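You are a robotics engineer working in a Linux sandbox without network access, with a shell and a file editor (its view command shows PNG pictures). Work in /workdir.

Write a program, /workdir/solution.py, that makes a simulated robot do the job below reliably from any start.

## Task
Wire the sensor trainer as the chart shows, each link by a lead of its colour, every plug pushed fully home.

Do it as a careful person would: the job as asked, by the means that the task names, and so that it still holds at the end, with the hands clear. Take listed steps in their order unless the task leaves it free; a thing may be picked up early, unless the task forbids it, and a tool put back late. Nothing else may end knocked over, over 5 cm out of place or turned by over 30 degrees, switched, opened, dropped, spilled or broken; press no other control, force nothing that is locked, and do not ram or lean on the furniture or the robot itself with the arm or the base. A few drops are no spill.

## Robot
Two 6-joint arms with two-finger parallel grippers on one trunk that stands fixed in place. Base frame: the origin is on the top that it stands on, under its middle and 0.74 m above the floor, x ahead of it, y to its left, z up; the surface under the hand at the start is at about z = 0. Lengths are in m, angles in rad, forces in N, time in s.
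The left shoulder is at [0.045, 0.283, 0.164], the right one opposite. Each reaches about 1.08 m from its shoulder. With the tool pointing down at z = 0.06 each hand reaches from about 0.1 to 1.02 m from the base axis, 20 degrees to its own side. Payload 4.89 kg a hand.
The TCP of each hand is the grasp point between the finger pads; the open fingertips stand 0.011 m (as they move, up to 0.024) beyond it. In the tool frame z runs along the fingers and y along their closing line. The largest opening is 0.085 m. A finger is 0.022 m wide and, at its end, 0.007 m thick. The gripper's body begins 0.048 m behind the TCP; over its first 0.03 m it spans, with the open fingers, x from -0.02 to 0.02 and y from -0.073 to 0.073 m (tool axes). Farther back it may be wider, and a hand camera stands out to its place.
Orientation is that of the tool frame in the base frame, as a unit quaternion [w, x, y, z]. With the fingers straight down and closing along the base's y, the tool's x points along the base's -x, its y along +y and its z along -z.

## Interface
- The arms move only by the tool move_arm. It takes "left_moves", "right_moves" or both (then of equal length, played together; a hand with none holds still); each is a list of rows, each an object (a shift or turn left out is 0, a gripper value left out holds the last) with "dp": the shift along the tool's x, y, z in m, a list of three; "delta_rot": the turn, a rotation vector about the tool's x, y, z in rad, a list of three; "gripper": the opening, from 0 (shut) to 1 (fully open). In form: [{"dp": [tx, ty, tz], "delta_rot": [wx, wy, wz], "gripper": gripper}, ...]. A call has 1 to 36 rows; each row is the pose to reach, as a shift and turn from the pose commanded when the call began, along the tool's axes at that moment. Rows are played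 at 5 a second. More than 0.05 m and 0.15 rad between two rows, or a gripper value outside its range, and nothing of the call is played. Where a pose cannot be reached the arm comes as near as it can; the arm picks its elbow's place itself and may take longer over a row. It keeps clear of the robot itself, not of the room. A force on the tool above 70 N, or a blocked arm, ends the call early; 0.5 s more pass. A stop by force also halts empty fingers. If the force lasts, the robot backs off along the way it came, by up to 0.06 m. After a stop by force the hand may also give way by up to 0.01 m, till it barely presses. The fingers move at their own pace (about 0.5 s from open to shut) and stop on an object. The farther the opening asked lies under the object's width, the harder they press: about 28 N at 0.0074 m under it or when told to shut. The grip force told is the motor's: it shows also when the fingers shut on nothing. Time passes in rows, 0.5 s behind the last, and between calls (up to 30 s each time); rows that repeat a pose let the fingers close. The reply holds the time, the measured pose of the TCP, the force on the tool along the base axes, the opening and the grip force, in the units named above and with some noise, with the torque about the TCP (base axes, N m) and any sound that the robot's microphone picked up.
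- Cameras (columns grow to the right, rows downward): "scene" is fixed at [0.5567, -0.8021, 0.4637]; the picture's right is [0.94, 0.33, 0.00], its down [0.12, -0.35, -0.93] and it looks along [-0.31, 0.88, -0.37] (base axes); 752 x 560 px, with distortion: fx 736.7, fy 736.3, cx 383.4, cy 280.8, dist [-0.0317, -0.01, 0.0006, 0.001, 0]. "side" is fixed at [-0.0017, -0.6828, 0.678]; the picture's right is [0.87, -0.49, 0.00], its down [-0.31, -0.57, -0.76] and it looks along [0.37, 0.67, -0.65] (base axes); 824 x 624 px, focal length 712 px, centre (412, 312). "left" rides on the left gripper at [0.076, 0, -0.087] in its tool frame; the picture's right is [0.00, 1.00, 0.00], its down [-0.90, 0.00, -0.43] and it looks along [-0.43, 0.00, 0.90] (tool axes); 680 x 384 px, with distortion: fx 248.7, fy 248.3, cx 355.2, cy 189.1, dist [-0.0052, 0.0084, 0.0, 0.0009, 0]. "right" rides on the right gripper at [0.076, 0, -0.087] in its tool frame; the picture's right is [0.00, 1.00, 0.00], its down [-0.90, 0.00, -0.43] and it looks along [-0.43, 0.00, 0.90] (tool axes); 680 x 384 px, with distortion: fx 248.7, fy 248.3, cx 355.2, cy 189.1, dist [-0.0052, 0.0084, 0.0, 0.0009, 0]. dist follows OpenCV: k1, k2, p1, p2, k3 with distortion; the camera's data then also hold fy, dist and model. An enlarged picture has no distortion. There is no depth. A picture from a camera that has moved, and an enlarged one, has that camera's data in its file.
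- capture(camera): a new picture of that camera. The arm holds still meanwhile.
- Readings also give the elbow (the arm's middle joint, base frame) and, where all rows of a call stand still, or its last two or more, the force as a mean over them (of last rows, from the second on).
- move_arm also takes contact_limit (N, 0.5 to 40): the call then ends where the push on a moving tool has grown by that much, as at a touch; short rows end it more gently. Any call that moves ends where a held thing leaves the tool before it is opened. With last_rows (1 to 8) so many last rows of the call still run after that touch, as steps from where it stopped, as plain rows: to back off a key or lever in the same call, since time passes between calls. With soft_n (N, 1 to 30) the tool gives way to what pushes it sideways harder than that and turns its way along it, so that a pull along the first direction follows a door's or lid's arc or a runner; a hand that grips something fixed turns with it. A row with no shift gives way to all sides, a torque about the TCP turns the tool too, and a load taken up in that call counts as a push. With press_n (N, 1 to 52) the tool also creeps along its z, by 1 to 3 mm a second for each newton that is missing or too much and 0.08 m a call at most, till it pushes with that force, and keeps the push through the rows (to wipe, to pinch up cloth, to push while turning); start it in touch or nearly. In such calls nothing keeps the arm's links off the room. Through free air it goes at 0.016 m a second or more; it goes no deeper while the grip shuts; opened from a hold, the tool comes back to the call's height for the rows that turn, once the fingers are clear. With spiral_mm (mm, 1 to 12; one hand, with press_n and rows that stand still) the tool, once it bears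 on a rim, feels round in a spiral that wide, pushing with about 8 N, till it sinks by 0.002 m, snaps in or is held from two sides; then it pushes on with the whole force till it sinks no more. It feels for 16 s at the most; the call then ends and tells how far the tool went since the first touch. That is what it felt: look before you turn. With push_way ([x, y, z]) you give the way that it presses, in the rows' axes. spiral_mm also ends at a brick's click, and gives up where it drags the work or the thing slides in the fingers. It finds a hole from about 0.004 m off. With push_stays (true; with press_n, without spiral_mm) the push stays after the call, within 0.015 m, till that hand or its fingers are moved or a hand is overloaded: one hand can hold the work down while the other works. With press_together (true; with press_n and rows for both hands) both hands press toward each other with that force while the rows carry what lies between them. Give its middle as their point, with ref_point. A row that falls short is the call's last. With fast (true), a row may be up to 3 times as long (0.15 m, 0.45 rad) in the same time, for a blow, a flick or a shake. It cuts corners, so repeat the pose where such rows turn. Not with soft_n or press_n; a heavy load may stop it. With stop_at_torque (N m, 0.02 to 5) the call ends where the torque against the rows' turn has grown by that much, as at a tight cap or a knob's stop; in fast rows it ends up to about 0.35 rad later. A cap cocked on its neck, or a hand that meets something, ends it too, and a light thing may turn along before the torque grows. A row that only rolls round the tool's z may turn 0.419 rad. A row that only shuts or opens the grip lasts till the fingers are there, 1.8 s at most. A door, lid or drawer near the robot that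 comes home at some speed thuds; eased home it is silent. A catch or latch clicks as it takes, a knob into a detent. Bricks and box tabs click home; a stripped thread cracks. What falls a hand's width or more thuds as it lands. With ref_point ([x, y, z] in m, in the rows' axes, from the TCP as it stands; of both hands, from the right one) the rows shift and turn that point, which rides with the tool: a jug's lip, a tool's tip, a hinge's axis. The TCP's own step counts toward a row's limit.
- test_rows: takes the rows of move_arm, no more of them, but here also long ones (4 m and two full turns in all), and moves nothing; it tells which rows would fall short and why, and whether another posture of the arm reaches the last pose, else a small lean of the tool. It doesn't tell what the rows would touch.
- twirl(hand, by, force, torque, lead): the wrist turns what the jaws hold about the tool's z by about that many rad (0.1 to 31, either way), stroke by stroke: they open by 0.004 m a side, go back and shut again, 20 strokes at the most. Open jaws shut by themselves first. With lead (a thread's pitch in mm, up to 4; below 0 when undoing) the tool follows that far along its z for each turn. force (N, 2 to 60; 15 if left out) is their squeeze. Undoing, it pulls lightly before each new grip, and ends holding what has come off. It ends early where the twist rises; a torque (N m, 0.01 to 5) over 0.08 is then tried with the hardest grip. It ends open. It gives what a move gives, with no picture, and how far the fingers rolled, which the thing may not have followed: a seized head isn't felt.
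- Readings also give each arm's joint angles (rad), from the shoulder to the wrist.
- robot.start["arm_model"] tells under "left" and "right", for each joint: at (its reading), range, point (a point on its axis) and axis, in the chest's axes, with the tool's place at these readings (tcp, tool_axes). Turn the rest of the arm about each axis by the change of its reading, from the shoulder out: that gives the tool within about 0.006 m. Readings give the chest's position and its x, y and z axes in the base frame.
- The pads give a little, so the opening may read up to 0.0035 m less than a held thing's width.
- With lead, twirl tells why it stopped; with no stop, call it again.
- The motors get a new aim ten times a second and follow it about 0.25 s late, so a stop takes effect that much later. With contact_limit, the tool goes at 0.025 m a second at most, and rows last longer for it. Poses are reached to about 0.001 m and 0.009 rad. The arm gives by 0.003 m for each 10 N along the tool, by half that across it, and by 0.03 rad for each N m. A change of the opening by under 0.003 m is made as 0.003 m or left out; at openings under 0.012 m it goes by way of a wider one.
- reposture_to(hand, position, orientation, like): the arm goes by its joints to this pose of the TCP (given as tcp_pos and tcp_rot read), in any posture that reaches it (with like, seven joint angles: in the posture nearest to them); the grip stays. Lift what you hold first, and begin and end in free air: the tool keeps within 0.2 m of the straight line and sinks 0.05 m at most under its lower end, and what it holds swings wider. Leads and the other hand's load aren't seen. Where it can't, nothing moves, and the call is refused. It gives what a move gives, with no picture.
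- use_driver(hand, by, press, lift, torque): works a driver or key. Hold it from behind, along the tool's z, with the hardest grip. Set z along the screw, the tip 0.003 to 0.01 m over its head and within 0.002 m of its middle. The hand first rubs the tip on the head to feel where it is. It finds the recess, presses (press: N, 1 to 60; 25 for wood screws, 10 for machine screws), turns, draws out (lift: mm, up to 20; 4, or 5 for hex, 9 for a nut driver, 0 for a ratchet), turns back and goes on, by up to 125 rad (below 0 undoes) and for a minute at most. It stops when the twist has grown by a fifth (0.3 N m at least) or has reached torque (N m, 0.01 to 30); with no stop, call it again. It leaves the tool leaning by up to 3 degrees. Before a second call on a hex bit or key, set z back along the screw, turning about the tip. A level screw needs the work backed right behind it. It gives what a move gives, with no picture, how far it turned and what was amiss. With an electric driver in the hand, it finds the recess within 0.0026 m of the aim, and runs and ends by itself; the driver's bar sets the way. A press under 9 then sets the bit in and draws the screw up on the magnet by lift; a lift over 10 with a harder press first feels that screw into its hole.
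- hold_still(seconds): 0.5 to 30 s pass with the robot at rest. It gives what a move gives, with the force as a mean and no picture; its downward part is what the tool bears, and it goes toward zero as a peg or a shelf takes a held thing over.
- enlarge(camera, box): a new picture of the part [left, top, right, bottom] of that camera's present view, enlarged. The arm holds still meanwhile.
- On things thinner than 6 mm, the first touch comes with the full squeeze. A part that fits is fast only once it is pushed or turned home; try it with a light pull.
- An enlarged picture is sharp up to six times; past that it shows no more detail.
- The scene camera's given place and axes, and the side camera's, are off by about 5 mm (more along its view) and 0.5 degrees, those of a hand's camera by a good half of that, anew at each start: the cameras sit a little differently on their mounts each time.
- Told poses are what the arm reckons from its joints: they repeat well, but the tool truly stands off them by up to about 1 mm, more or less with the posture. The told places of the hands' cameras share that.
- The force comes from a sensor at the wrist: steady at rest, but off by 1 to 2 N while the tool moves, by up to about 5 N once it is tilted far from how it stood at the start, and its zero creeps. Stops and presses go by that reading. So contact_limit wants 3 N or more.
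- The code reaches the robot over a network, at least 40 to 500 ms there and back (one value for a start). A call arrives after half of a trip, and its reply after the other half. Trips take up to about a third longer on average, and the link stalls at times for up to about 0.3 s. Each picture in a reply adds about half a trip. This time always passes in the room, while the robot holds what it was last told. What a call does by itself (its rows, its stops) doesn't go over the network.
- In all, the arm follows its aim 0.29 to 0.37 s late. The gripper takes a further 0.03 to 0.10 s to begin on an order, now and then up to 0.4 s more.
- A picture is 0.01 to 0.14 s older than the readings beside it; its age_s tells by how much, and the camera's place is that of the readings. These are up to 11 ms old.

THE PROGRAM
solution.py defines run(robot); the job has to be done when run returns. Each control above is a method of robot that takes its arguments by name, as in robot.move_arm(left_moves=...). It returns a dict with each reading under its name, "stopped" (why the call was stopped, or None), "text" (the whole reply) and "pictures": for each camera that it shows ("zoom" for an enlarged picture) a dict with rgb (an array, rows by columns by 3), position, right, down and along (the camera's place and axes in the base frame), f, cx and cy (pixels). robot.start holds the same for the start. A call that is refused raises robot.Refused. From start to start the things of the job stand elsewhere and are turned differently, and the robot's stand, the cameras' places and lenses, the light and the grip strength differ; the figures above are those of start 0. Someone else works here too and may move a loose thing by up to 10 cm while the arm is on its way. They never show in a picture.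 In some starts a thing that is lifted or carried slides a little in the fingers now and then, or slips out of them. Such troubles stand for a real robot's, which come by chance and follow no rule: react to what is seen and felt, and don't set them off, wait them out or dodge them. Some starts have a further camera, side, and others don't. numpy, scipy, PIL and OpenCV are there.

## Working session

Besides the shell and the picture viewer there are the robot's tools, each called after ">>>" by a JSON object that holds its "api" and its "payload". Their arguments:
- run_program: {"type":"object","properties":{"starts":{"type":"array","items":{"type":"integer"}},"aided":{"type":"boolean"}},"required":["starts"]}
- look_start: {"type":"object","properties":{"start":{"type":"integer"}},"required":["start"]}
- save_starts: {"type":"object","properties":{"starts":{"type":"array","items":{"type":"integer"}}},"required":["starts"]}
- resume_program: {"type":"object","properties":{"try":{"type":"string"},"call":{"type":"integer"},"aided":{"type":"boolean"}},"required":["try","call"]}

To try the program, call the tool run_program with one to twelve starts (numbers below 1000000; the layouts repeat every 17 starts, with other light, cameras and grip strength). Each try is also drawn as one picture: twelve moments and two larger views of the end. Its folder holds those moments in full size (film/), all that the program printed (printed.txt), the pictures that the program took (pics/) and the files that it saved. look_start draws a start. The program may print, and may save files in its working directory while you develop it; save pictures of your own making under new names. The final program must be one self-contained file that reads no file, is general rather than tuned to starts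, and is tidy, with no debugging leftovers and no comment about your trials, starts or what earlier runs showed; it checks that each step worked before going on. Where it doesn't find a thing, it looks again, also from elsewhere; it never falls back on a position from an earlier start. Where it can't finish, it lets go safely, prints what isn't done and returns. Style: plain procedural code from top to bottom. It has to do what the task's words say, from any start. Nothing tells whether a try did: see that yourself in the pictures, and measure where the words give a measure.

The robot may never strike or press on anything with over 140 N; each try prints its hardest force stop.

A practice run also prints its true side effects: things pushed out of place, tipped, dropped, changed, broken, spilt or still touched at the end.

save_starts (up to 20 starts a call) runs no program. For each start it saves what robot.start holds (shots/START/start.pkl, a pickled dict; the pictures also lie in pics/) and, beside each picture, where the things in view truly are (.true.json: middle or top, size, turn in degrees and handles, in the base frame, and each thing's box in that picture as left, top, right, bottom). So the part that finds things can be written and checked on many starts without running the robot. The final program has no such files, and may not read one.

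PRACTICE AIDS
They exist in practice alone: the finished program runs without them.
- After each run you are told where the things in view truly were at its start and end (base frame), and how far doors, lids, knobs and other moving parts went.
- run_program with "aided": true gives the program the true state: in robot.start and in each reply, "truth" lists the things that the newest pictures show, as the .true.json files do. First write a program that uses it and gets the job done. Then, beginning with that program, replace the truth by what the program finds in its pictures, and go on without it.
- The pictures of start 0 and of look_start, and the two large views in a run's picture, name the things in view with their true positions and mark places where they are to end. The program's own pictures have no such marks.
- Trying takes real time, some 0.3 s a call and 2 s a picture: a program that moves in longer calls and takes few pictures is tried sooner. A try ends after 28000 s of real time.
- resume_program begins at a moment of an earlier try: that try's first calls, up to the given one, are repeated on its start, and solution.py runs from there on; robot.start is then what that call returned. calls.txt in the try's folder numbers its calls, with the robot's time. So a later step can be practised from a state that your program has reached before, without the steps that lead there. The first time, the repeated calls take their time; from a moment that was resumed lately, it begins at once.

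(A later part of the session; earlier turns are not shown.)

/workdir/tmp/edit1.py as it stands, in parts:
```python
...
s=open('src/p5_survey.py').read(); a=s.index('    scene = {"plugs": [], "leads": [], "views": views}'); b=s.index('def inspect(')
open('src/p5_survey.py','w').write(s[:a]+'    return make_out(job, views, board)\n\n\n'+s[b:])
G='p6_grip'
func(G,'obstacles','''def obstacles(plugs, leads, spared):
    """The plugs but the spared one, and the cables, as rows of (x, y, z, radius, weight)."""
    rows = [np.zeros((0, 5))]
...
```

```bash
cd /workdir && cat dev/ed.py && wc -l src/*.py && cat tmp/edit1.py
```

```text
import re
def sub(f, a, b):
    p='/workdir/'+(f if '/' in f else 'src/'+f); s=open(p).read()
    assert s.count(a)==1, (f, s.count(a), a[:60])
    open(p,'w').write(s.replace(a,b))
def func(f, name, new):
    p='/workdir/src/'+f; s=open(p).read()
    m=re.search(r'^def '+name+r'\(.*?(?=\n\n\n|\n*\Z)', s, re.S|re.M); assert m, name
    open(p,'w').write(s[:m.start()]+new.strip('\n')+s[m.end():] if new else s[:m.start()]+s[m.end()+3:])
   66 src/p0_head.py
   63 src/p1_cam.py
   24 src/p1b_hand.py
  101 src/p2_move.py
  114 src/p3_board.py
  209 src/p4_leads.py
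  115 src/p5_survey.py
  163 src/p6_grip.py
  170 src/p7_insert.py
   70 src/p8_chart.py
  149 src/p9_main.py
 1244 total
import sys; sys.path.insert(0,'dev')
from ed import *
H='p0_head'
sub(H,'''NOSE_END, COLLAR_END, BODY_END, PLUG_END = 0.010, 0.020, 0.037, 0.045''','''NOSE_END, COLLAR_END, BODY_END, PLUG_END = 0.011, 0.021, 0.038, 0.046''')
sub(H,'''NOSE_WIDTH, DEPTH_TRUST = 0.008, 0.0
''','')
sub(H,'''GRIP_DEPTH, RELEASE_OPENING, MAX_SLANT = 0.0085, 0.025, 1.15
''','''GRIP_DEPTH, PAD_CLEARANCE, RELEASE_OPENING, MAX_SLANT = 0.0085, 0.0058, 0.025, 1.15
MAX_STEPS = 44
''')
sub(H,'''SHOULDER_RADIUS = 0.072
''','''SHOULDER_RADIUS, WRIST_LENGTH, WRIST_OFFSET = 0.072, 0.242, 0.125
''')
M='p2_move'
func(M,'attitude_angles','''def attitude_angles(axes, middle):
    """The inverse of attitude, with the heading within half a turn of middle."""
    hinge = np.cross(-Z, axes[:, 2])
    lean = unit(hinge) * np.arctan2(length(hinge), -axes[2, 2])
    level = turn(-lean) @ axes @ DOWN
    heading = (np.arctan2(level[1, 0], level[0, 0]) - middle + np.pi) % (2 * np.pi)
    return np.array([lean[0], lean[1], heading - np.pi + middle])


def easy_heading(job, hand, position, axes):
    """The heading that leaves the arm's last joint in the middle of its range."""
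    pivot = job["robot"].start["arm_model"][hand]["point"][0]
    x, y, _ = position - WRIST_LENGTH * axes[:, 2] - pivot
    return np.arctan2(y, x) + SIDE[hand] * np.arcsin(min(WRIST_OFFSET / np.hypot(x, y), 1))
''')
sub(M,'''    rows, place, angles = [], origin, attitude_angles(hand, frame)
    for goal, axes in poses:
        shift, swing = goal - place, attitude_angles(hand, axes) - angles
''','''    joints = job["reading"][hand + "_joint angles"]
    rows, place, angles = [], origin, attitude_angles(frame, SIDE[hand] * (joints[-1] - joints[0]))
    for goal, axes in poses:
        shift = goal - place
        swing = attitude_angles(axes, easy_heading(job, hand, goal, axes)) - angles
''')
func(M,'reachable','''def reachable(job, hand, poses):
    for step in 0.04 * 1.3 ** np.arange(8):
        rows = path_rows(job, hand, poses, step, 6 * step)
        if len(rows) <= 36:
            break
    return "fall short" not in job["robot"].test_rows(**{hand + "_moves": rows})["text"]


def off_shoulder(point, height=None):
    """The point, moved ahead where the hand could not rise there past a shoulder."""
    x, y, z = point
    return np.array([max(x, 0.24 if abs(y) > 0.12 else 0.2), y, z if height is None else height])
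''')
B='p3_board'
sub(B,'''def fit_mount(''','''def ring_shows(views, place):
    """Tells whether a socket's ring is seen whole, with no plug in it."""
    span = np.arange(-15, 16) * 0.001
    grid = level_grid(place[0] + span, place[1] + span, place[2])
    return max(ring_likeness(view, grid, 0.001).max() for view in views) > 0.83


def fit_mount(''')
S='p5_survey'
func(S,'settle','''def floor_under(board, point):
    """The height of the table or of the trainer's top under a point."""
    low, high = TRAINER_BOXES[0, :, :2]
    local = to_board(board, point)[:2]
    return board[2] + DECK * (point[2] > DECK and (local > low).all() and (local < high).all())


def settle(board, plug):
    """The plug, raised where the pictures put it a little into the table."""
    ends = along_plug(plug, np.array([NOSE_END, BODY_END]))
    lowest = board[2] + BODY_RADIUS * length(plug["axis"][:2])
    ends[:, 2] = np.maximum(ends[:, 2], lowest)
    axis = unit(ends[0] - ends[1])
    return dict(plug, middle=ends[1] + (BODY_END - BODY_MIDDLE) * axis, axis=axis)
''')
func(S,'seated_plug','''def merit(plug):
    return plug["likeness"] @ (0.3, 1.0, 1.0)


def seated_plugs(job, views, board, colour):
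    """The plugs of a colour that were put into sockets and are still there."""
    plugs = []
    for socket in (name for name in job["seated"] if job["seated"][name] == colour):
        place = socket_place(board, socket)
        middle = place + (BODY_MIDDLE - NOSE_END) * Z
        evidence = [plug_evidence(view, colour, middle, 0.0013) for view in views]
        plug = dict(make_plug(evidence, colour, middle, -Z, 0.001), socket=socket)
        if (plug["likeness"][2] > (0.2 if socket in job["not_home"] else -0.6)
                and not ring_shows(views, place)):
            plugs.append(plug)
    return plugs
''')
sub(S,'''    for plug in sorted((fit_plug(views, colour, spot) for spot in spots),
                       key=lambda plug: -plug["likeness"].sum()):
''','''    for plug in sorted((fit_plug(views, colour, spot) for spot in spots), key=merit, reverse=True):
''')
func(S,'pair_up','''def pair_up(job, views, colour, plugs):
    """Joins plugs into leads by following their cables."""
    maps = cable_maps(views, colour)
    traces = [trace_cable(views, maps, plug, plugs) for plug in plugs]
    costs = np.diag([LONE_END_COST * (1.2 if plug["socket"] else min(2.2 * merit(plug) - 1.1, 1.2))
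                     for plug in plugs])
    known = {frozenset(link[:2]): -100.0 if link in job["made"] else KNOWN_LEAD_COST
             for link in job["links"]}
    leads = {}
    for first, second in itertools.combinations(range(len(plugs)), 2):
        ends = plugs[first], plugs[second]
        (cost, cable), (back_cost, back) = traces[first][second], traces[second][first]
        leads[first, second] = {"colour": colour, "ends": ends, "cost": min(cost, back_cost),
                                "cable": cable if cost <= back_cost else back[::-1],
                                "sockets": frozenset(end["socket"] for end in ends) - {None}}
        costs[first, second] = min(cost, back_cost,
                                   known.get(leads[first, second]["sockets"], LOST_CABLE_COST))
    return [leads[pair] for pair in best_pairs(costs, list(range(len(plugs))))[1]]


def make_out(job, views, board):
    """The plugs and the leads that the views show."""
    scene = {"plugs": [], "leads": []}
    for colour in HUES:
        wanted = 2 * sum(link[2] == colour for link in job["links"])
        plugs = find_plugs(views, board, colour, seated_plugs(job, views, board, colour))
        plugs[wanted:] = [plug for plug in plugs[wanted:wanted + 2] if merit(plug) > 0.9]
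        scene["plugs"] += plugs
        scene["leads"] += pair_up(job, views, colour, plugs)
    return scene
''')
s=open('src/p5_survey.py').read(); a=s.index('    scene = {"plugs": [], "leads": [], "views": views}'); b=s.index('def inspect(')
open('src/p5_survey.py','w').write(s[:a]+'    return make_out(job, views, board)\n\n\n'+s[b:])
G='p6_grip'
func(G,'obstacles','''def obstacles(plugs, leads, spared):
    """The plugs but the spared one, and the cables, as rows of (x, y, z, radius, weight)."""
    rows = [np.zeros((0, 5))]
    for plug in plugs:
        if plug is not spared:
            centres = along_plug(plug, np.array([0.004, 0.015, 0.025, 0.034, 0.043]))
            radii = [NOSE_RADIUS, BODY_RADIUS, BODY_RADIUS, BODY_RADIUS, BOOT_RADIUS]
            rows.append(np.c_[centres, radii, np.full(5, 20.0 if plug["socket"] else 3.0)])
    for lead in leads:
        if lead["cost"] < LONE_END_COST:
            cable = lead["cable"]
            if any(end is spared for end in lead["ends"]):
                cable = cable[5:] if lead["ends"][0] is spared else cable[:-5]
            rows.append(np.c_[cable, np.tile([CABLE_RADIUS, 0.5], (len(cable), 1))])
    return np.concatenate(rows)
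''')
sub(G,'''    """The hand's parts with the space between its pads, and points on its surface."""''','''    """The space between the hand's pads and its parts, and points on its surface."""''')
sub(G,'np.concatenate([parts, jaws])','np.concatenate([jaws, parts])')
func(G,'crowding','''def crowding(board, things, model, position, axes, shifts):
    """A cost for all that the hand comes near at this pose and at shifts of it.

    Cables give way, so they count in full only at the fingertips.
    """
    parts, skin = model
    things = things[length(things[:, :3] - position + 0.07 * axes[:, 2]) < 0.17]
    local = (things[:, :3] - position - shifts[:, None]) @ axes
    gaps = np.array([part_gaps(parts, local).min(0), part_gaps(parts[:5], local[:2]).min(0)])
    anywhere, at_tips = things[:, 4] * np.clip((0.003 + things[:, 3] - gaps) / 0.005, 0, None) ** 2
    cable = things[:, 3] == CABLE_RADIUS
    cost = anywhere[~cable].sum() + at_tips[cable].sum() + 3 * np.tanh(anywhere[cable].sum() / 10)
    skin = skin @ axes.T + position
    gaps = trainer_gap(board, skin).min(1)
    cost += (max(0.002 - gaps[:2].min(), 0.005 - gaps[2:].min(), 0) / 0.0015) ** 2
    cost += (max(0.004 + board[2] - skin[2:, :, 2].min(), 0) / 0.001) ** 2
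    return cost + (max(axes[2, 2] + 0.53, 0) / 0.03) ** 2
''')
sub(G,'NOSE_END + 0.0035 + PAD_WIDTH','NOSE_END + PAD_CLEARANCE * (slant < MAX_SLANT) + PAD_WIDTH')
sub(G,'''    corner = along_plug(plug, NOSE_END + PAD_CLEARANCE * (slant < MAX_SLANT) + PAD_WIDTH * np.sin(slant))
''','''    corner = along_plug(plug, min(NOSE_END + PAD_CLEARANCE + PAD_WIDTH * np.sin(slant), BODY_END))
''')
sub(G,'max(board[2] + 0.0005 - lowest, 0) / max(outward[2], 0.05)','max(floor_under(board, plug["middle"]) + 5e-4 - lowest, 0) / max(outward[2], 0.05)')
sub(G,'''"axes": axes, "outward": outward,
            "choice": (slant, roll, opening, aside),''','''"axes": axes,
            "outward": unit(outward + max(0.6 - outward[2], 0) * Z),
            "choice": (slant, roll, opening, aside),''')
sub(G,'things = obstacles(scene, plug)','things = obstacles(scene["plugs"], scene["leads"], plug)')
func(G,'way_down','''def way_down(grip):
    """The poses that lead from high above to just before a grip."""
    near, axes = approach(grip, 0.07)
    return [(off_shoulder(near, 0.27), axes), (off_shoulder(near), axes), (near, axes),
            approach(grip, 0.028)]
''')
func(G,'pick','''def pick(job, hand, scene, plug):
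    """Grips the plug and lifts it; gives its pose in the tool frame."""
    board = job["board"][hand]
    if not plug["socket"]:
        plug.update(inspect(job, hand, plug))
    grips = [grip for grip in plan_grips(board, scene, plug, job["tried"]) if grip["cost"] < 40]
    grip = next((grip for grip in grips[:20] + grips[20::4]
                 if reachable(job, hand, way_down(grip) + [approach(grip, 0.0)])), None)
    if grip is None:
        raise OutOfReach(f"the {hand} hand cannot reach the {plug['colour']} plug")
    job["tried"].append(grip)
    opening, aside = grip["choice"][2:]
    if not move(job, hand, way_down(grip), opening, 0.03, rest=2):
        raise Trouble("the way to the plug is blocked")
    found = plug if plug["socket"] else sight_plug(job, hand, plug)
    grip = grip_at(board, found, *grip["choice"]) or grip
    if not move(job, hand, [approach(grip, 0.02), approach(grip, 0.0)], step=0.003,
                contact_limit=12):
        if length(tool_pose(job, hand)[0] - grip["position"]) > 0.006:
            raise Trouble("the fingers do not get down beside the plug")
        move(job, hand, [approach(grip, 0.001)], step=0.002)
    position, axes = tool_pose(job, hand)
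    move(job, hand, [(position - aside * axes[:, 1], axes)], 0.0, rest=4)
    check_hold(job, hand)
    position, axes = tool_pose(job, hand)
    lifted = position + 0.06 * Z
    carry(job, hand, [(lifted, axes), (off_shoulder(lifted), axes)], 0.015)
    job["tried"].pop()
    return dict(found, middle=(found["middle"] - position) @ axes * [1, 0, 1],
                axis=unit(found["axis"] @ axes * [1, 0, 1]))
''')
C='p8_chart'
func(C,'read_chart','''def read_chart(job, hand):
    """The chart's links, once two views of it read the same."""
    board, readings = job["board"][hand], []
    middle = from_board(board, CHART_FOOT + 0.155 * CHART_UP)
    for eye in ((-0.16, 0.0, 0.36), (-0.13, -0.08, 0.40), (-0.15, 0.07, 0.33),
                (-0.11, 0.02, 0.43), (-0.17, -0.04, 0.30)):
        try:
            links = links_on_chart(look_from(job, hand, from_board(board, eye), middle, 2.1), board)
        except Trouble:
            continue
        if links in readings:
            return links
        readings.append(links)
    raise Trouble("the chart cannot be read")
''')
```

```bash
cd /workdir && cat src/p0*.py src/p7*.py src/p9*.py
```

```text
"""Wires the sensor trainer as its chart shows.

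The hand cameras are calibrated on the trainer's sockets. The leads are then found and
traced in 3-D, and each plug is gripped at a slant, turned upright and pushed home.
"""
import itertools

import cv2
import numpy as np
from scipy import ndimage
from scipy.optimize import least_squares, linear_sum_assignment
from scipy.spatial.transform import Rotation

X, Y, Z = np.eye(3)
SIDE = {"left": 1.0, "right": -1.0}
DOWN = np.diag([-1.0, 1.0, -1.0])
FULL_OPEN = 0.085
SHOULDER_RADIUS = 0.072
PAD_WIDTH, PAD_CORNER = 0.022, np.array([-0.011, 0.0, 0.0235])

# The trainer, in its own frame: the origin is on the table under the hub's socket IN 2.
DECK = 0.0418
SOCKETS = {
    "METAL": (0.0, 0.228), "LIGHT": (0.0, 0.170), "LIMIT": (0.0, 0.112),
    "LAMP": (0.0, -0.112), "BUZZER": (0.0, -0.170), "SUPPLY": (0.0, -0.228),
    "IN 1": (0.0, 0.045), "IN 2": (0.0, 0.0), "IN 3": (0.0, -0.045),
    "OUT 1": (0.056, 0.045), "OUT 2": (0.056, 0.0), "24 V": (0.056, -0.045),
}
MODULES, HUB_SOCKETS = list(SOCKETS)[:6], list(SOCKETS)[6:]
SOCKET_POINTS = np.array([(x, y, DECK) for x, y in SOCKETS.values()])
RING_INNER, RING_OUTER = 0.0073, 0.0104
TRAINER_BOXES = np.array([[(-0.027, -0.250, 0.0), (0.077, 0.250, DECK)],
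                          [(-0.042, -0.272, 0.0), (0.090, 0.272, 0.008)],
                          [(0.041, -0.185, 0.0), (0.069, -0.098, 0.066)],
                          [(0.041, 0.098, 0.0), (0.069, 0.242, 0.062)]])
CHART_FOOT, CHART_UP = np.array([0.105, 0.0, 0.0]), np.array([0.5, 0.0, 0.866])

# A plug, measured from its tip: black nose, metal collar, coloured body and boot.
NOSE_END, COLLAR_END, BODY_END, PLUG_END = 0.010, 0.020, 0.037, 0.045
BODY_MIDDLE = (COLLAR_END + BODY_END) / 2
NOSE_RADIUS, BODY_RADIUS, BOOT_RADIUS, CABLE_RADIUS = 0.004, 0.0075, 0.0036, 0.002
CABLE_LENGTH, TRACE_STEP = 0.315, 0.005
NOSE_WIDTH, DEPTH_TRUST = 0.008, 0.0
LONE_END_COST, KNOWN_LEAD_COST, LOST_CABLE_COST = 24.0, 12.0, 45.0
GRIP_DEPTH, RELEASE_OPENING, MAX_SLANT = 0.0085, 0.025, 1.15
HUES = {"red": (1, 9), "blue": (223, 12), "yellow": (50, 8)}

# The letters that the chart uses, as strokes through points written as digit pairs (x, y).
STROKES = {
    "A": "084088 2565", "B": "08005061625404 5475775808", "E": "60000868 0464",
    "G": "71502002062858777444", "H": "0008 6068 0464", "I": "0008", "L": "000868",
    "M": "0800488088", "N": "08006860", "O": "205072765828060220", "P": "08005061635505",
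    "R": "08005071735404 4478", "S": "61501001036567581807", "T": "0060 3038",
    "U": "000718586760", "V": "003860", "Y": "003460 3438", "Z": "00600868",
    "1": "023038 0858", "2": "01104051530858", "3": "0110405152245557481807", "4": "48400656",
}


class Trouble(Exception):
    """A step did not work out."""


class OutOfReach(Trouble):
    """This hand cannot get there."""


# ---------------------------------------------------------------- plugging in

def in_base(held, position, axes):
    return dict(held, middle=position + axes @ held["middle"], axis=axes @ held["axis"])


def slant_of(held):
    return np.arctan2(held["axis"][0], held["axis"][2])


def upright(held, tip, heading, tilt=0.0):
    """The tool's pose that stands the held plug upright or tilted, with its tip at that place."""
    axes = turn(Z * heading) @ turn(Y * (tilt - slant_of(held))) @ DOWN
    return tip - axes @ along_plug(held, 0.0), axes


def way_in(held, place, heading):
    """The poses that lead from before the trainer to above a socket."""
    return [upright(held, place + 0.035 * Z - back * turn(Z * heading) @ X, heading)
            for back in (0.07, 0.0)]


def choose_heading(job, hand, things, held, place):
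    """The side from which the hand comes to a socket."""
    board, model = job["board"][hand], hand_model(RELEASE_OPENING)
    costs = {}
    for heading in board[3] + np.arange(-0.9, 0.91, 0.15):
        position, axes = upright(held, place - NOSE_END * Z, heading)
        shifts = np.array([0 * Z, 0.02 * Z, 0.045 * Z, -0.03 * axes[:, 2]])
        costs[heading] = (crowding(board, things, model, position, axes, shifts)
                          + 4 * (heading - board[3]) ** 2)
    for heading in sorted(costs, key=costs.get):
        if reachable(job, hand, way_in(held, place, heading)
                     + [upright(held, place - 0.022 * Z, heading)]):
            return heading
    raise OutOfReach(f"the {hand} hand cannot reach the socket")


def steepest(profile, places):
    """Where a profile rises most steeply."""
    slope = ndimage.gaussian_filter1d(profile, 2, order=1, mode="nearest")
    near = np.abs(np.arange(len(slope)) - slope.argmax()) < 8
    weight = np.maximum(slope - slope.max() / 2, 0) * near + 1e-9
    return places @ weight / weight.sum()


def measure_held(job, hand, held):
    """The held plug's pose anew, from the outline of its nose."""
    position, axes = tool_pose(job, hand)
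    plug = in_base(held, position, axes)
    view = look_closely(job, hand, along_plug(plug, 0.004), 5.5)
    along, across = np.arange(-300, 400) * 5e-5, np.arange(-140, 141) * 5e-5
    image = sample(view["rgb"].mean(2).astype(np.float32),
                   project(view, along_plug(plug, along)[:, None] + across[:, None] * axes[:, 1]))
    shade = np.log(image + 8)
    core, sides = shade[:, 100:181].mean(1), shade[:, np.r_[10:40, 241:271]].mean(1)
    contrast = [min(core[row - 30:row].mean(), sides[row + 30:row + 130].mean())
                - core[row:row + 130].mean() for row in range(30, 570)]
    if max(contrast) < 0.3:
        raise Trouble("the plug's nose does not show between the fingers")
    row = 30 + int(np.argmax(contrast))
    profile = np.median(image[row + 50:row + 140], 0)
    left, right = steepest(profile[100::-1], across[100::-1]), steepest(profile[180:], across[180:])
    end = steepest(-image[row - 30:row + 30, 115:166].mean(1), along[row - 30:row + 30])
    end += 0.003 * abs(unit(along_plug(plug, end) - view["eye"]) @ plug["axis"])
    seen = along_plug(plug, end) + (left + right) / 2 * axes[:, 1]
    deeper = (seen - view["eye"]) * (NOSE_WIDTH / (right - left) - 1) * DEPTH_TRUST
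    axis = unit(plug["axis"] + 0.5 * deeper / BODY_MIDDLE)
    return dict(held, middle=(seen + deeper - BODY_MIDDLE * axis - position) @ axes,
                axis=unit(axis @ axes * [1, 0, 1]), raw=(max(contrast), end, left, right), view=view)


def nudge(job, hand, shift, step=0.002, rest=2):
    """Shifts the hand's aim, whatever it is pressing on."""
    position, axes = tool_pose(job, hand)
    return move(job, hand, [(position + shift, axes)], step=step, rest=rest)


def tip_depth(job, hand, held, place):
    return place[2] - along_plug(in_base(held, *tool_pose(job, hand)), 0.0)[2]


def upward_force(job, hand):
    return job["reading"][hand + "_wrist_force"][2]


def enter_socket(job, hand, held, place, heading):
    """Feels for the socket's mouth; tells whether the nose went in."""
    free = upward_force(job, hand)
    for ahead in (0.0, 0.002, -0.002, 0.004, -0.004):
        mouth = place + ahead * turn(Z * heading) @ X
        arrived = move(job, hand, [upright(held, mouth + 0.003 * Z, heading)], step=0.005, rest=2,
                       contact_limit=10)
        check_hold(job, hand)
        if not arrived or upward_force(job, hand) - free > 6:
            return False
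        nudge(job, hand, -0.0075 * Z)
        if upward_force(job, hand) - free < 7.5 and tip_depth(job, hand, held, place) > 0.0012:
            return True
        nudge(job, hand, 0.0075 * Z, 0.004, 0)
    return False


def push_home(job, hand, held, place):
    """Pushes the entered plug down firmly, eases off, and tells whether it is home."""
    stroke = NOSE_END + 0.0105 - tip_depth(job, hand, held, place)
    start = tool_pose(job, hand)[0]
    stopped = not nudge(job, hand, -stroke * Z)
    snapped = "snap" in job["reading"]["text"]
    depth = tip_depth(job, hand, held, place)
    if not stopped:
        nudge(job, hand, tool_pose(job, hand)[0] - start + (stroke - 0.001) * Z, 0.004, 1)
    return snapped and depth > NOSE_END - 0.0015


def line_up(job, hand, held, place):
    """Draws a loose lead straight before its socket, so that its other plug trails there."""
    height = HEIGHT(job)
    position, axes = tool_pose(job, hand)
    before = np.array([max(place[0] - 0.19, 0.2), place[1], height])
    poses = [(np.r_[position[:2], max(position[2], height)], axes), (before, DOWN)]
    if reachable(job, hand, poses):
        carry(job, hand, poses, 0.02, 3)


def plug_in(job, hand, things, held, socket):
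    place = socket_place(job["board"][hand], socket)
    heading = choose_heading(job, hand, things, held, place)
    carry(job, hand, way_in(held, place, heading), 0.02, 2)
    for _ in range(2):
        held = measure_held(job, hand, held)
        if enter_socket(job, hand, held, place, heading) and push_home(job, hand, held, place):
            job["seated"][socket] = held["colour"]
            return
        position, axes = tool_pose(job, hand)
        rise = 0.035 + tip_depth(job, hand, held, place)
        carry(job, hand, [(position + rise * Z, axes)], 0.008, 2)
    raise Trouble(f"the plug does not go home in {socket}")


def lay_down(job, hand, things, held, near):
    """Lays the held plug flat on a clear spot before the trainer, pointing at the robot."""
    board = job["board"][hand]
    spots = level_grid(board[0] - np.arange(0.13, 0.19, 0.015),
                       near[1] + np.arange(-0.07, 0.071, 0.01), board[2] + 0.012).reshape(-1, 3)
    gaps = np.min(length(spots[:, None] + BODY_MIDDLE * X - things[:, :3]), 1, initial=0.045)
    position, axes = tool_pose(job, hand)
    tilt = min(np.pi / 2, slant_of(held) + 0.65)
    for spot in spots[np.argsort(0.1 * length(spots - near) - gaps)[:12]]:
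        poses = [(np.r_[min(position[0], board[0] - 0.09), position[1], max(position[2], 0.1)],
                  axes), upright(held, spot + 0.08 * Z, 0.0, tilt)]
        if reachable(job, hand, poses + [upright(held, spot, 0.0, tilt)]):
            if move(job, hand, poses, step=0.02):
                move(job, hand, [upright(held, spot, 0.0, tilt)], step=0.005, contact_limit=6)
            return


def withdraw(job, hand):
    """Lets go, and backs out upward from under the cable."""
    position, axes = tool_pose(job, hand)
    if position[2] > 0.25 and not holds(job, hand):
        return
    move(job, hand, [(position, axes)], RELEASE_OPENING, rest=3)
    back = unit(np.cross(Z, axes[:, 1]))
    back *= np.clip(-2 * back[0], 0, 1)
    clear = np.maximum(position + 0.14 * back, (0.24, -1.0, 0.27))
    move(job, hand, [(position + 0.05 * back + 0.06 * Z, axes), (clear, attitude(0.0, -0.2, 0.0))],
         step=0.025)


# ---------------------------------------------------------------- the job

def side_of(link):
    return np.sign(SOCKETS[link[0]][1])


def use_hand(job, hand):
    if hand != job["hand"]:
        park(job, job["hand"])
        job["hand"] = hand


def set_up(job):
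    """Finds the trainer, calibrates both hand cameras on it and reads the chart."""
    for hand in SIDE:
        lens = job["lens"][hand] = as_view(snap(job, hand))
        position, axes = tool_pose(job, hand)
        job["mount"][hand] = (lens["eye"] - position) @ axes, axes.T @ lens["axes"]
        job["fix"][hand] = np.zeros(6)
    use_hand(job, "left")
    calibrate(job, "left", seek_board(job, "left"))
    use_hand(job, "right")
    calibrate(job, "right", job["board"]["left"])
    # The hub's back row comes first, and in a row the socket nearest to the module.
    job["links"] = sorted(read_chart(job, "right"), key=lambda link: (
        -SOCKETS[link[1]][0], -side_of(link) * SOCKETS[link[1]][1]))
    job["setbacks"] = dict.fromkeys(job["links"], 0)


def take_stock(job, scene):
    """Notes which plugs are seen in their sockets, and which links are seen made."""
    job["seated"] = {plug["socket"]: plug["colour"] for plug in scene["plugs"] if plug["socket"]}
    job["not_home"] &= set(job["seated"])
    joined = [lead["sockets"] - job["not_home"] for lead in scene["leads"]]
    job["made"] = [link for link in job["links"] if set(link[:2]) in joined]


def next_link(job):
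    """The first link not made yet, or None; one that keeps failing waits for the others."""
    return min((link for link in job["links"] if link not in job["made"]),
               key=lambda link: job["setbacks"][link] // 9, default=None)


def choose_lead(job, hand, scene, colour, socket):
    """The loose lead of a colour, and the end of it, that is best taken to a socket."""
    board = job["board"][hand]
    place, choices = socket_place(board, socket), []
    for lead in scene["leads"]:
        if lead["colour"] != colour or lead["sockets"]:
            continue
        for plug, mate in (lead["ends"], lead["ends"][::-1]):
            cost = min((grip["cost"] for grip in plan_grips(board, scene, plug, job["tried"])),
                       default=40.0)
            cost += 10 * abs(plug["middle"][1] - place[1]) + 0.2 * lead["cost"]
            cost += 2.5 * ((plug["middle"] - mate["middle"])[1] * SOCKETS[socket][1] < 0)
            cost += 8 * sum(length(plug["middle"] - spot) < 0.01 for spot in job["chosen"])
            choices.append((cost, lead, plug))
    if not choices:
        raise OutOfReach(f"no loose {colour} lead is found")
    _, lead, plug = min(choices, key=lambda choice: choice[0])
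    job["chosen"].append(plug["middle"])
    return lead, plug


def connect(job, hand, scene, lead, plug, socket):
    """Brings a plug home, or else lays it down where it is easy to grip."""
    place = socket_place(job["board"][hand], socket)
    held = pick(job, hand, scene, plug)
    others = [other for other in scene["leads"] if other is not lead]
    try:
        check_seat(held)
        if not lead["sockets"]:
            line_up(job, hand, place)
        seated = [other for other in scene["plugs"] if other["socket"]]
        plug_in(job, hand, obstacles(seated, [], plug), held, socket)
    except Trouble:
        if holds(job, hand):
            anchor = lead["ends"][0]["middle"] if lead["sockets"] else place
            lay_down(job, hand, obstacles(scene["plugs"], others, plug), held, anchor)
        raise


def unplug(job, hand, scene, socket):
    plug = next(plug for plug in scene["plugs"] if plug["socket"] == socket)
    held = pick(job, hand, scene, plug)
    del job["seated"][socket]
    lay_down(job, hand, obstacles(scene["plugs"], scene["leads"], plug), held, plug["middle"])


def advance(job, hand, scene, link):
    """Takes a link one step further; where it is stuck or wrong, one step back."""
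    *sockets, colour = link
    filled = [socket for socket in sockets if socket in job["seated"]]
    empty = [socket for socket in sockets if socket not in filled]
    loose = [socket for socket in filled if socket in job["not_home"]]
    if loose or (filled and job["streak"] >= (4 if empty else 2)):
        job["streak"] = 0
        unplug(job, hand, scene, (loose or filled)[-1])
    elif not empty:
        raise Trouble("the two plugs do not seem to be on one lead")
    elif filled:
        lead = next((lead for lead in scene["leads"] if lead["sockets"] == set(filled)), None)
        if lead is None:
            raise Trouble(f"the loose end for {empty[0]} is not found")
        connect(job, hand, scene, lead, lead["ends"][1], empty[0])
    else:
        connect(job, hand, scene, *choose_lead(job, hand, scene, colour, empty[0]), empty[0])


def wire(job):
    """Works through the links, looking anew before each step, till all are seen made."""
    other_hand = False
    for step in range(MAX_STEPS):
        link = next_link(job)
        if link is None:
            return
        side = side_of(link)
        hand = "left" if (side > 0) != other_hand else "right"
        use_hand(job, hand)
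        try:
            scene = survey(job, hand, side, step if job["streak"] else 0)
            take_stock(job, scene)
            if next_link(job) != link:
                link, job["streak"] = next_link(job), 0
            if link is not None and side_of(link) == side:
                advance(job, hand, scene, link)
            other_hand, job["streak"] = False, 0
        except (Trouble, job["robot"].Refused) as trouble:
            print(f"{link[0]} to {link[1]}: {trouble}.")
            other_hand = isinstance(trouble, OutOfReach) and job["streak"] % 2 == 1
            job["setbacks"][link] += 1
            job["streak"] += 1
        withdraw(job, hand)


def run(robot):
    job = {"robot": robot, "reading": robot.start, "hand": "right",
           "lens": {}, "mount": {}, "fix": {}, "board": {}, "grey": {},
           "links": [], "made": [], "seated": {}, "not_home": set(),
           "tried": [], "chosen": [], "setbacks": {}, "streak": 0}
    try:
        set_up(job)
        wire(job)
    except (Trouble, robot.Refused) as trouble:
        print(f"The trainer is not wired: {trouble}.")
        withdraw(job, job["hand"])
    park(job, job["hand"])
    for link in job["links"]:
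        print("{} to {} by a {} lead:".format(*link), "done" if link in job["made"] else "NOT DONE")
```

```bash
cd /workdir && cat > dev/ed.py <<'E'
import re
def _p(f):
    if not f.endswith('.py'): f+='.py'
    return '/workdir/'+(f if '/' in f else 'src/'+f)
def sub(f, a, b):
    p=_p(f); s=open(p).read()
    assert s.count(a)==1, (f, s.count(a), a[:60])
    open(p,'w').write(s.replace(a,b))
def func(f, name, new):
    p=_p(f); s=open(p).read()
    m=re.search(r'^def '+name+r'\(.*?(?=\n\n\n|\n*\Z)', s, re.S|re.M); assert m, name
    open(p,'w').write(s[:m.start()]+new.strip('\n')+s[m.end():] if new else s[:m.start()]+s[m.end()+3:])
E
cp -r src src_pre_edit1; python3 tmp/edit1.py && cat src/p1_cam.py src/p1b_hand.py src/p2_move.py src/p3_board.py
```

```text
# ---------------------------------------------------------------- geometry and cameras

def unit(v):
    v = np.asarray(v, float)
    return v / (np.linalg.norm(v, axis=-1, keepdims=True) + 1e-12)


def length(v):
    return np.linalg.norm(v, axis=-1)


def turn(vector):
    return Rotation.from_rotvec(vector).as_matrix()


def turn_vector(matrix):
    return Rotation.from_matrix(matrix).as_rotvec()


def normals(axis):
    """Two unit vectors square to each other and to the axis (or to each of many)."""
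    first = unit(np.cross(axis, np.where(np.abs(axis[..., 2:]) < 0.9, Z, X)))
    return first, np.cross(axis, first)


def as_view(picture, fix=np.zeros(6)):
    """A picture with its camera, moved by the correction found for its mount."""
    axes = turn(turn_vector(np.column_stack([picture[k] for k in ("right", "down", "along")])))
    return {"rgb": picture["rgb"],
            "eye": np.asarray(picture["position"]) + axes @ fix[:3],
            "axes": axes @ turn(fix[3:]),
            "f": np.array([picture["f"], picture.get("fy", picture["f"])]),
            "centre": np.array([picture["cx"], picture["cy"]]) - 0.5,
            "dist": picture.get("dist")}


def project(view, points):
    local = (points - view["eye"]) @ view["axes"]
    depth = np.maximum(local[..., 2], 1e-3)
    x, y = np.clip(local[..., 0] / depth, -3, 3), np.clip(local[..., 1] / depth, -3, 3)
    if view["dist"] is not None:
        k1, k2, p1, p2, k3 = view["dist"]
        r2 = x * x + y * y
        gain = 1 + r2 * (k1 + r2 * (k2 + r2 * k3))
        x, y = (x * gain + 2 * p1 * x * y + p2 * (r2 + 2 * x * x),
                y * gain + 2 * p2 * x * y + p1 * (r2 + 2 * y * y))
    return np.stack([x, y], -1) * view["f"] + view["centre"]


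def sample(image, pixels, outside=0.0):
    """The image's values at an array of pixel positions of any shape."""
    flat = pixels.reshape(-1, 2).astype(np.float32)
    count = len(flat)
    flat = np.pad(flat, ((0, 1024 - count % 1024), (0, 0))).reshape(-1, 1024, 2)
    values = cv2.remap(image, flat, None, cv2.INTER_LINEAR, borderValue=(outside,) * 4)
    channels = image.shape[2:]
    return values.reshape((-1,) + channels)[:count].reshape(pixels.shape[:-1] + channels)


def level_grid(xs, ys, z):
    return np.stack(np.broadcast_arrays(xs[:, None], ys[None, :], z), -1)


def hand_parts(opening):
    """The hand in its tool frame, as solids between two rectangles (z, x0, x1, y0, y1).

    The pads come first.
    """
    half = opening * 500
    back = np.sqrt(57.15 ** 2 - (half - 5.6) ** 2) - 57.15
    finger = np.array([
        [(23.5 + back, -11, 11, half, half + 7.3), (back - 15, -11, 11, half, half + 7.3)],
        [(17.5 + back, -7.5, 7.5, half, half + 14), (back - 15, -7.5, 7.5, half, half + 14)],
        [(back - 15, -14, 14, half, half + 14), (back - 21, -14, 14, half, half + 32)],
        [(back - 21, -14, 14, half, half + 32), (-75, -18, 18, 6, 70)]])
    body = [[(-48, -15, 15, -17, 17), (-100, -20, 20, -42, 42)],
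            [(-100, -38, 38, -34, 34), (-300, -44, 44, -44, 44)],
            [(-82, -56, -33, -18, 18), (-122, -56, -33, -18, 18)],
            [(-82, 66, 92, -14, 14), (-122, 38, 100, -14, 14)]]
    mirrored = finger[..., [0, 1, 2, 4, 3]] * [1, 1, 1, -1, -1]
    return np.concatenate([np.stack([finger, mirrored], 1).reshape(-1, 2, 5), body]) / 1000


def part_corners(parts):
    return parts[..., [[1, 3, 0], [1, 4, 0], [2, 4, 0], [2, 3, 0]]]


# ---------------------------------------------------------------- moving and looking

def tool_pose(job, hand):
    w, x, y, z = job["reading"][hand + "_tcp_rot"]
    position = np.array(job["reading"][hand + "_tcp_pos"], float)
    return position, Rotation.from_quat([x, y, z, w]).as_matrix()


def attitude(lean_x, lean_y, heading):
    """The tool's axes: pointing down, turned to a heading, then leaned."""
    return turn([lean_x, lean_y, 0.0]) @ turn(Z * heading) @ DOWN


def attitude_angles(axes, middle):
    """The inverse of attitude, with the heading within half a turn of middle."""
    hinge = np.cross(-Z, axes[:, 2])
    lean = unit(hinge) * np.arctan2(length(hinge), -axes[2, 2])
    level = turn(-lean) @ axes @ DOWN
    heading = (np.arctan2(level[1, 0], level[0, 0]) - middle + np.pi) % (2 * np.pi)
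    return np.array([lean[0], lean[1], heading - np.pi + middle])


def easy_heading(job, hand, position, axes):
    """The heading that leaves the arm's last joint in the middle of its range."""
    pivot = job["robot"].start["arm_model"][hand]["point"][0]
    x, y, _ = position - WRIST_LENGTH * axes[:, 2] - pivot
    return np.arctan2(y, x) + SIDE[hand] * np.arcsin(min(WRIST_OFFSET / np.hypot(x, y), 1))


def path_rows(job, hand, poses, step, step_turn):
    """Rows that lead from the present pose straight through the given poses."""
    origin, frame = tool_pose(job, hand)
    joints = job["reading"][hand + "_joint angles"]
    rows, place, angles = [], origin, attitude_angles(frame, SIDE[hand] * (joints[-1] - joints[0]))
    for goal, axes in poses:
        shift = goal - place
        swing = attitude_angles(axes, easy_heading(job, hand, goal, axes)) - angles
        count = int(max(length(shift) / step,
                        (length(swing[:2]) + abs(swing[2])) / step_turn)) + 1
        for share in np.arange(1, count + 1) / count:
            rows.append({
                "dp": ((place + share * shift - origin) @ frame).tolist(),
                "delta_rot": turn_vector(frame.T @ attitude(*(angles + share * swing))).tolist()})
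        place, angles = goal, angles + swing
    return rows


def play(job, hand, rows, **options):
    job["reading"] = job["robot"].move_arm(**{hand + "_moves": rows}, **options)
    return job["reading"]


def move(job, hand, poses, opening=None, step=0.04, rest=0, **options):
    """Moves through the poses; tells whether that ended without a stop."""
    for index in range(len(poses), 0, -1):
        rows = path_rows(job, hand, poses[:index], step, 0.14)
        if len(rows) + rest <= 36:
            break
    whole = len(rows) + rest <= 36
    rows = (rows + rows[-1:] * rest)[:36]
    if opening is not None:
        rows = [dict(row, gripper=opening / FULL_OPEN) for row in rows]
    if play(job, hand, rows, **options)["stopped"]:
        return False
    left_over = poses[index if whole else 0:]
    return not left_over or move(job, hand, left_over, opening, step, rest, **options)


def reachable(job, hand, poses):
    for step in 0.04 * 1.3 ** np.arange(8):
        rows = path_rows(job, hand, poses, step, 6 * step)
        if len(rows) <= 36:
            break
    return "fall short" not in job["robot"].test_rows(**{hand + "_moves": rows})["text"]


def off_shoulder(point, height=None):
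    """The point, moved ahead where the hand could not rise there past a shoulder."""
    x, y, z = point
    return np.array([max(x, 0.24 if abs(y) > 0.12 else 0.2), y, z if height is None else height])


def park(job, hand):
    move(job, hand, [(np.array([0.45, 0.56 * SIDE[hand], 0.45]), DOWN)], FULL_OPEN)


def viewing_pose(job, hand, eye, target, heading=0.0, above=0.2):
    """The tool pose that sets the camera at eye, with the target above the picture's middle."""
    along = unit(target - eye)
    right = unit(np.cross(turn(Z * heading) @ (X + 0.3 * Z), along))
    camera = np.column_stack([right, np.cross(along, right), along]) @ turn(-above * X)
    offset, mount = job["mount"][hand]
    axes = camera @ mount.T
    return eye - axes @ offset, axes


def snap(job, hand):
    return job["robot"].capture(camera=hand)["pictures"][hand]


def look(job, hand):
    return as_view(snap(job, hand), job["fix"][hand])


def look_closely(job, hand, target, zoom):
    """An enlarged picture of what lies around the target."""
    position, axes = tool_pose(job, hand)
    offset, mount = job["mount"][hand]
    fix = job["fix"][hand]
    lens = dict(job["lens"][hand], axes=axes @ mount @ turn(fix[3:]),
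                eye=position + axes @ (offset + mount @ fix[:3]))
    size = np.array(lens["rgb"].shape[1::-1])
    half = np.round(size / zoom / 2)
    middle = np.round(np.clip(project(lens, target), half, size - half))
    box = [int(v) for v in np.r_[middle - half, middle + half]]
    return as_view(job["robot"].enlarge(camera=hand, box=box)["pictures"]["zoom"], fix)


# ---------------------------------------------------------------- the trainer

def from_board(board, points):
    """Trainer frame to base frame; board is the trainer's (x, y, z, heading)."""
    return np.asarray(points) @ turn(Z * board[3]).T + board[:3]


def to_board(board, points):
    return (points - board[:3]) @ turn(Z * board[3])


def socket_place(board, name):
    return from_board(board, (*SOCKETS[name], DECK))


def ring_likeness(view, grid, pitch):
    """How much each point of a level grid looks like the middle of a socket's ring."""
    image = sample(view["rgb"].min(2).astype(np.float32), project(view, grid))
    image += np.indices(image.shape).sum(0) % 2
    reach = int(0.013 / pitch)
    radius = np.hypot(*np.mgrid[-reach:reach + 1, -reach:reach + 1]) * pitch
    ring = np.exp(-((radius - (RING_INNER + RING_OUTER) / 2) / 0.002) ** 2).astype(np.float32)
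    return np.pad(cv2.matchTemplate(image, ring, cv2.TM_CCOEFF_NORMED), reach)


def find_board(view):
    """The trainer's rough pose from the pattern of its sockets, or None."""
    pitch = 0.0015
    grid = level_grid(np.arange(0.15, 0.75, pitch), np.arange(-0.6, 0.6, pitch), DECK)
    rings = np.clip(ring_likeness(view, grid, pitch), 0, 1) ** 2
    rings = cv2.GaussianBlur(cv2.dilate(rings, np.ones((5, 5))), (0, 0), 1)
    best, board = 4.0, None
    for heading in np.radians(np.arange(-30, 30.1, 0.5)):
        steps = np.round(SOCKET_POINTS @ turn(Z * heading).T / pitch).astype(int)
        total = sum(np.roll(rings, (-i, -j), (0, 1)) for i, j, _ in steps)
        if total.max() > best:
            best = total.max()
            board = np.r_[grid.reshape(-1, 3)[total.argmax(), :2], 0.0, heading]
    return board


def find_ring(view, guess):
    """The middle of the socket ring near the guess, at the guess's height, or None."""
    pitch = 0.0005
    span = np.arange(-46, 47) * pitch
    grid = level_grid(guess[0] + span, guess[1] + span, guess[2])
    likeness = ring_likeness(view, grid, pitch)
    if likeness.max() < 0.6:
        return None
    middle = grid.reshape(-1, 3)[likeness.argmax()]
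    angles = np.arange(64) * np.pi / 32
    rays = np.column_stack([np.cos(angles), np.sin(angles), np.zeros(64)])
    radii = RING_OUTER + np.arange(-36, 37) * 5e-5
    profiles = sample(view["rgb"].min(2).astype(np.float32),
                      project(view, middle + rays[:, None] * radii[:, None]))
    edge = radii[ndimage.gaussian_filter1d(profiles, 6, order=1).argmin(1)]
    terms = np.column_stack([rays[:, :2], np.ones(64), np.cos(2 * angles), np.sin(2 * angles)])
    weight = np.ones(64)
    for _ in range(6):
        fit = np.linalg.lstsq(terms * weight[:, None], edge * weight, rcond=None)[0]
        weight = 1 / np.hypot(1, (terms @ fit - edge) / 1.5e-4)
    return middle + [fit[0], fit[1], 0.0]


def ring_shows(views, place):
    """Tells whether a socket's ring is seen whole, with no plug in it."""
    span = np.arange(-15, 16) * 0.001
    grid = level_grid(place[0] + span, place[1] + span, place[2])
    return max(ring_likeness(view, grid, 0.001).max() for view in views) > 0.83


def fit_mount(pictures, board):
    """The camera's mount error and the trainer's pose that best explain the rings seen."""
    guess = np.r_[np.zeros(6), board]
    for _ in range(2):
        seen = []
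        for picture in pictures:
            view = as_view(picture, guess[:6])
            rings = [find_ring(view, place) for place in from_board(guess[6:], SOCKET_POINTS)]
            found = [i for i, ring in enumerate(rings) if ring is not None]
            if len(found) >= 3:
                seen.append((picture, found, project(view, np.array([rings[i] for i in found]))))
        if len(seen) < 4:
            raise Trouble("too few of the trainer's sockets are seen")

        def misfit(state):
            errors = [project(as_view(picture, state[:6]),
                              from_board(state[6:], SOCKET_POINTS[found])) - pixels
                      for picture, found, pixels in seen]
            return np.r_[np.concatenate(errors).ravel(), state[:6] * 30]

        guess = least_squares(misfit, guess, x_scale=1e-3, loss="soft_l1", f_scale=0.25).x
    return guess[:6], guess[6:]


def seek_board(job, hand):
    for x, y in ((0.40, 0.0), (0.36, -0.15), (0.36, 0.12), (0.28, 0.0)):
        eye = np.array([x, -y * SIDE[hand], 0.42])
        move(job, hand, [viewing_pose(job, hand, eye, eye * [1, 1, 0], above=0.0)], FULL_OPEN)
        board = find_board(look(job, hand))
        if board is not None:
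            return board
    raise Trouble("the trainer is not found")


def calibrate(job, hand, board):
    """Looks at the sockets from all round and fits this hand's camera and the trainer."""
    pictures = []
    for eye, heading in (((0.0, 0.0, 0.29), 0.0), ((-0.06, 0.13, 0.27), 0.5),
                         ((-0.20, 0.08, 0.19), 0.0), ((-0.20, -0.08, 0.19), 0.0),
                         ((-0.06, -0.13, 0.27), -0.5), ((-0.09, 0.0, 0.27), -0.9 * SIDE[hand])):
        pose = viewing_pose(job, hand, from_board(board, eye), socket_place(board, "IN 2"),
                            board[3] + heading, above=0.1)
        move(job, hand, [pose], FULL_OPEN, rest=2)
        pictures.append(snap(job, hand))
    job["fix"][hand], job["board"][hand] = fit_mount(pictures, board)
    table = level_grid(np.arange(-0.16, -0.06, 0.005), np.arange(-0.25, 0.25, 0.005), 0.0)
    shades = sample(pictures[0]["rgb"], project(as_view(pictures[0]), from_board(board, table)))
    job["grey"][hand] = np.median(shades, (0, 1))
```

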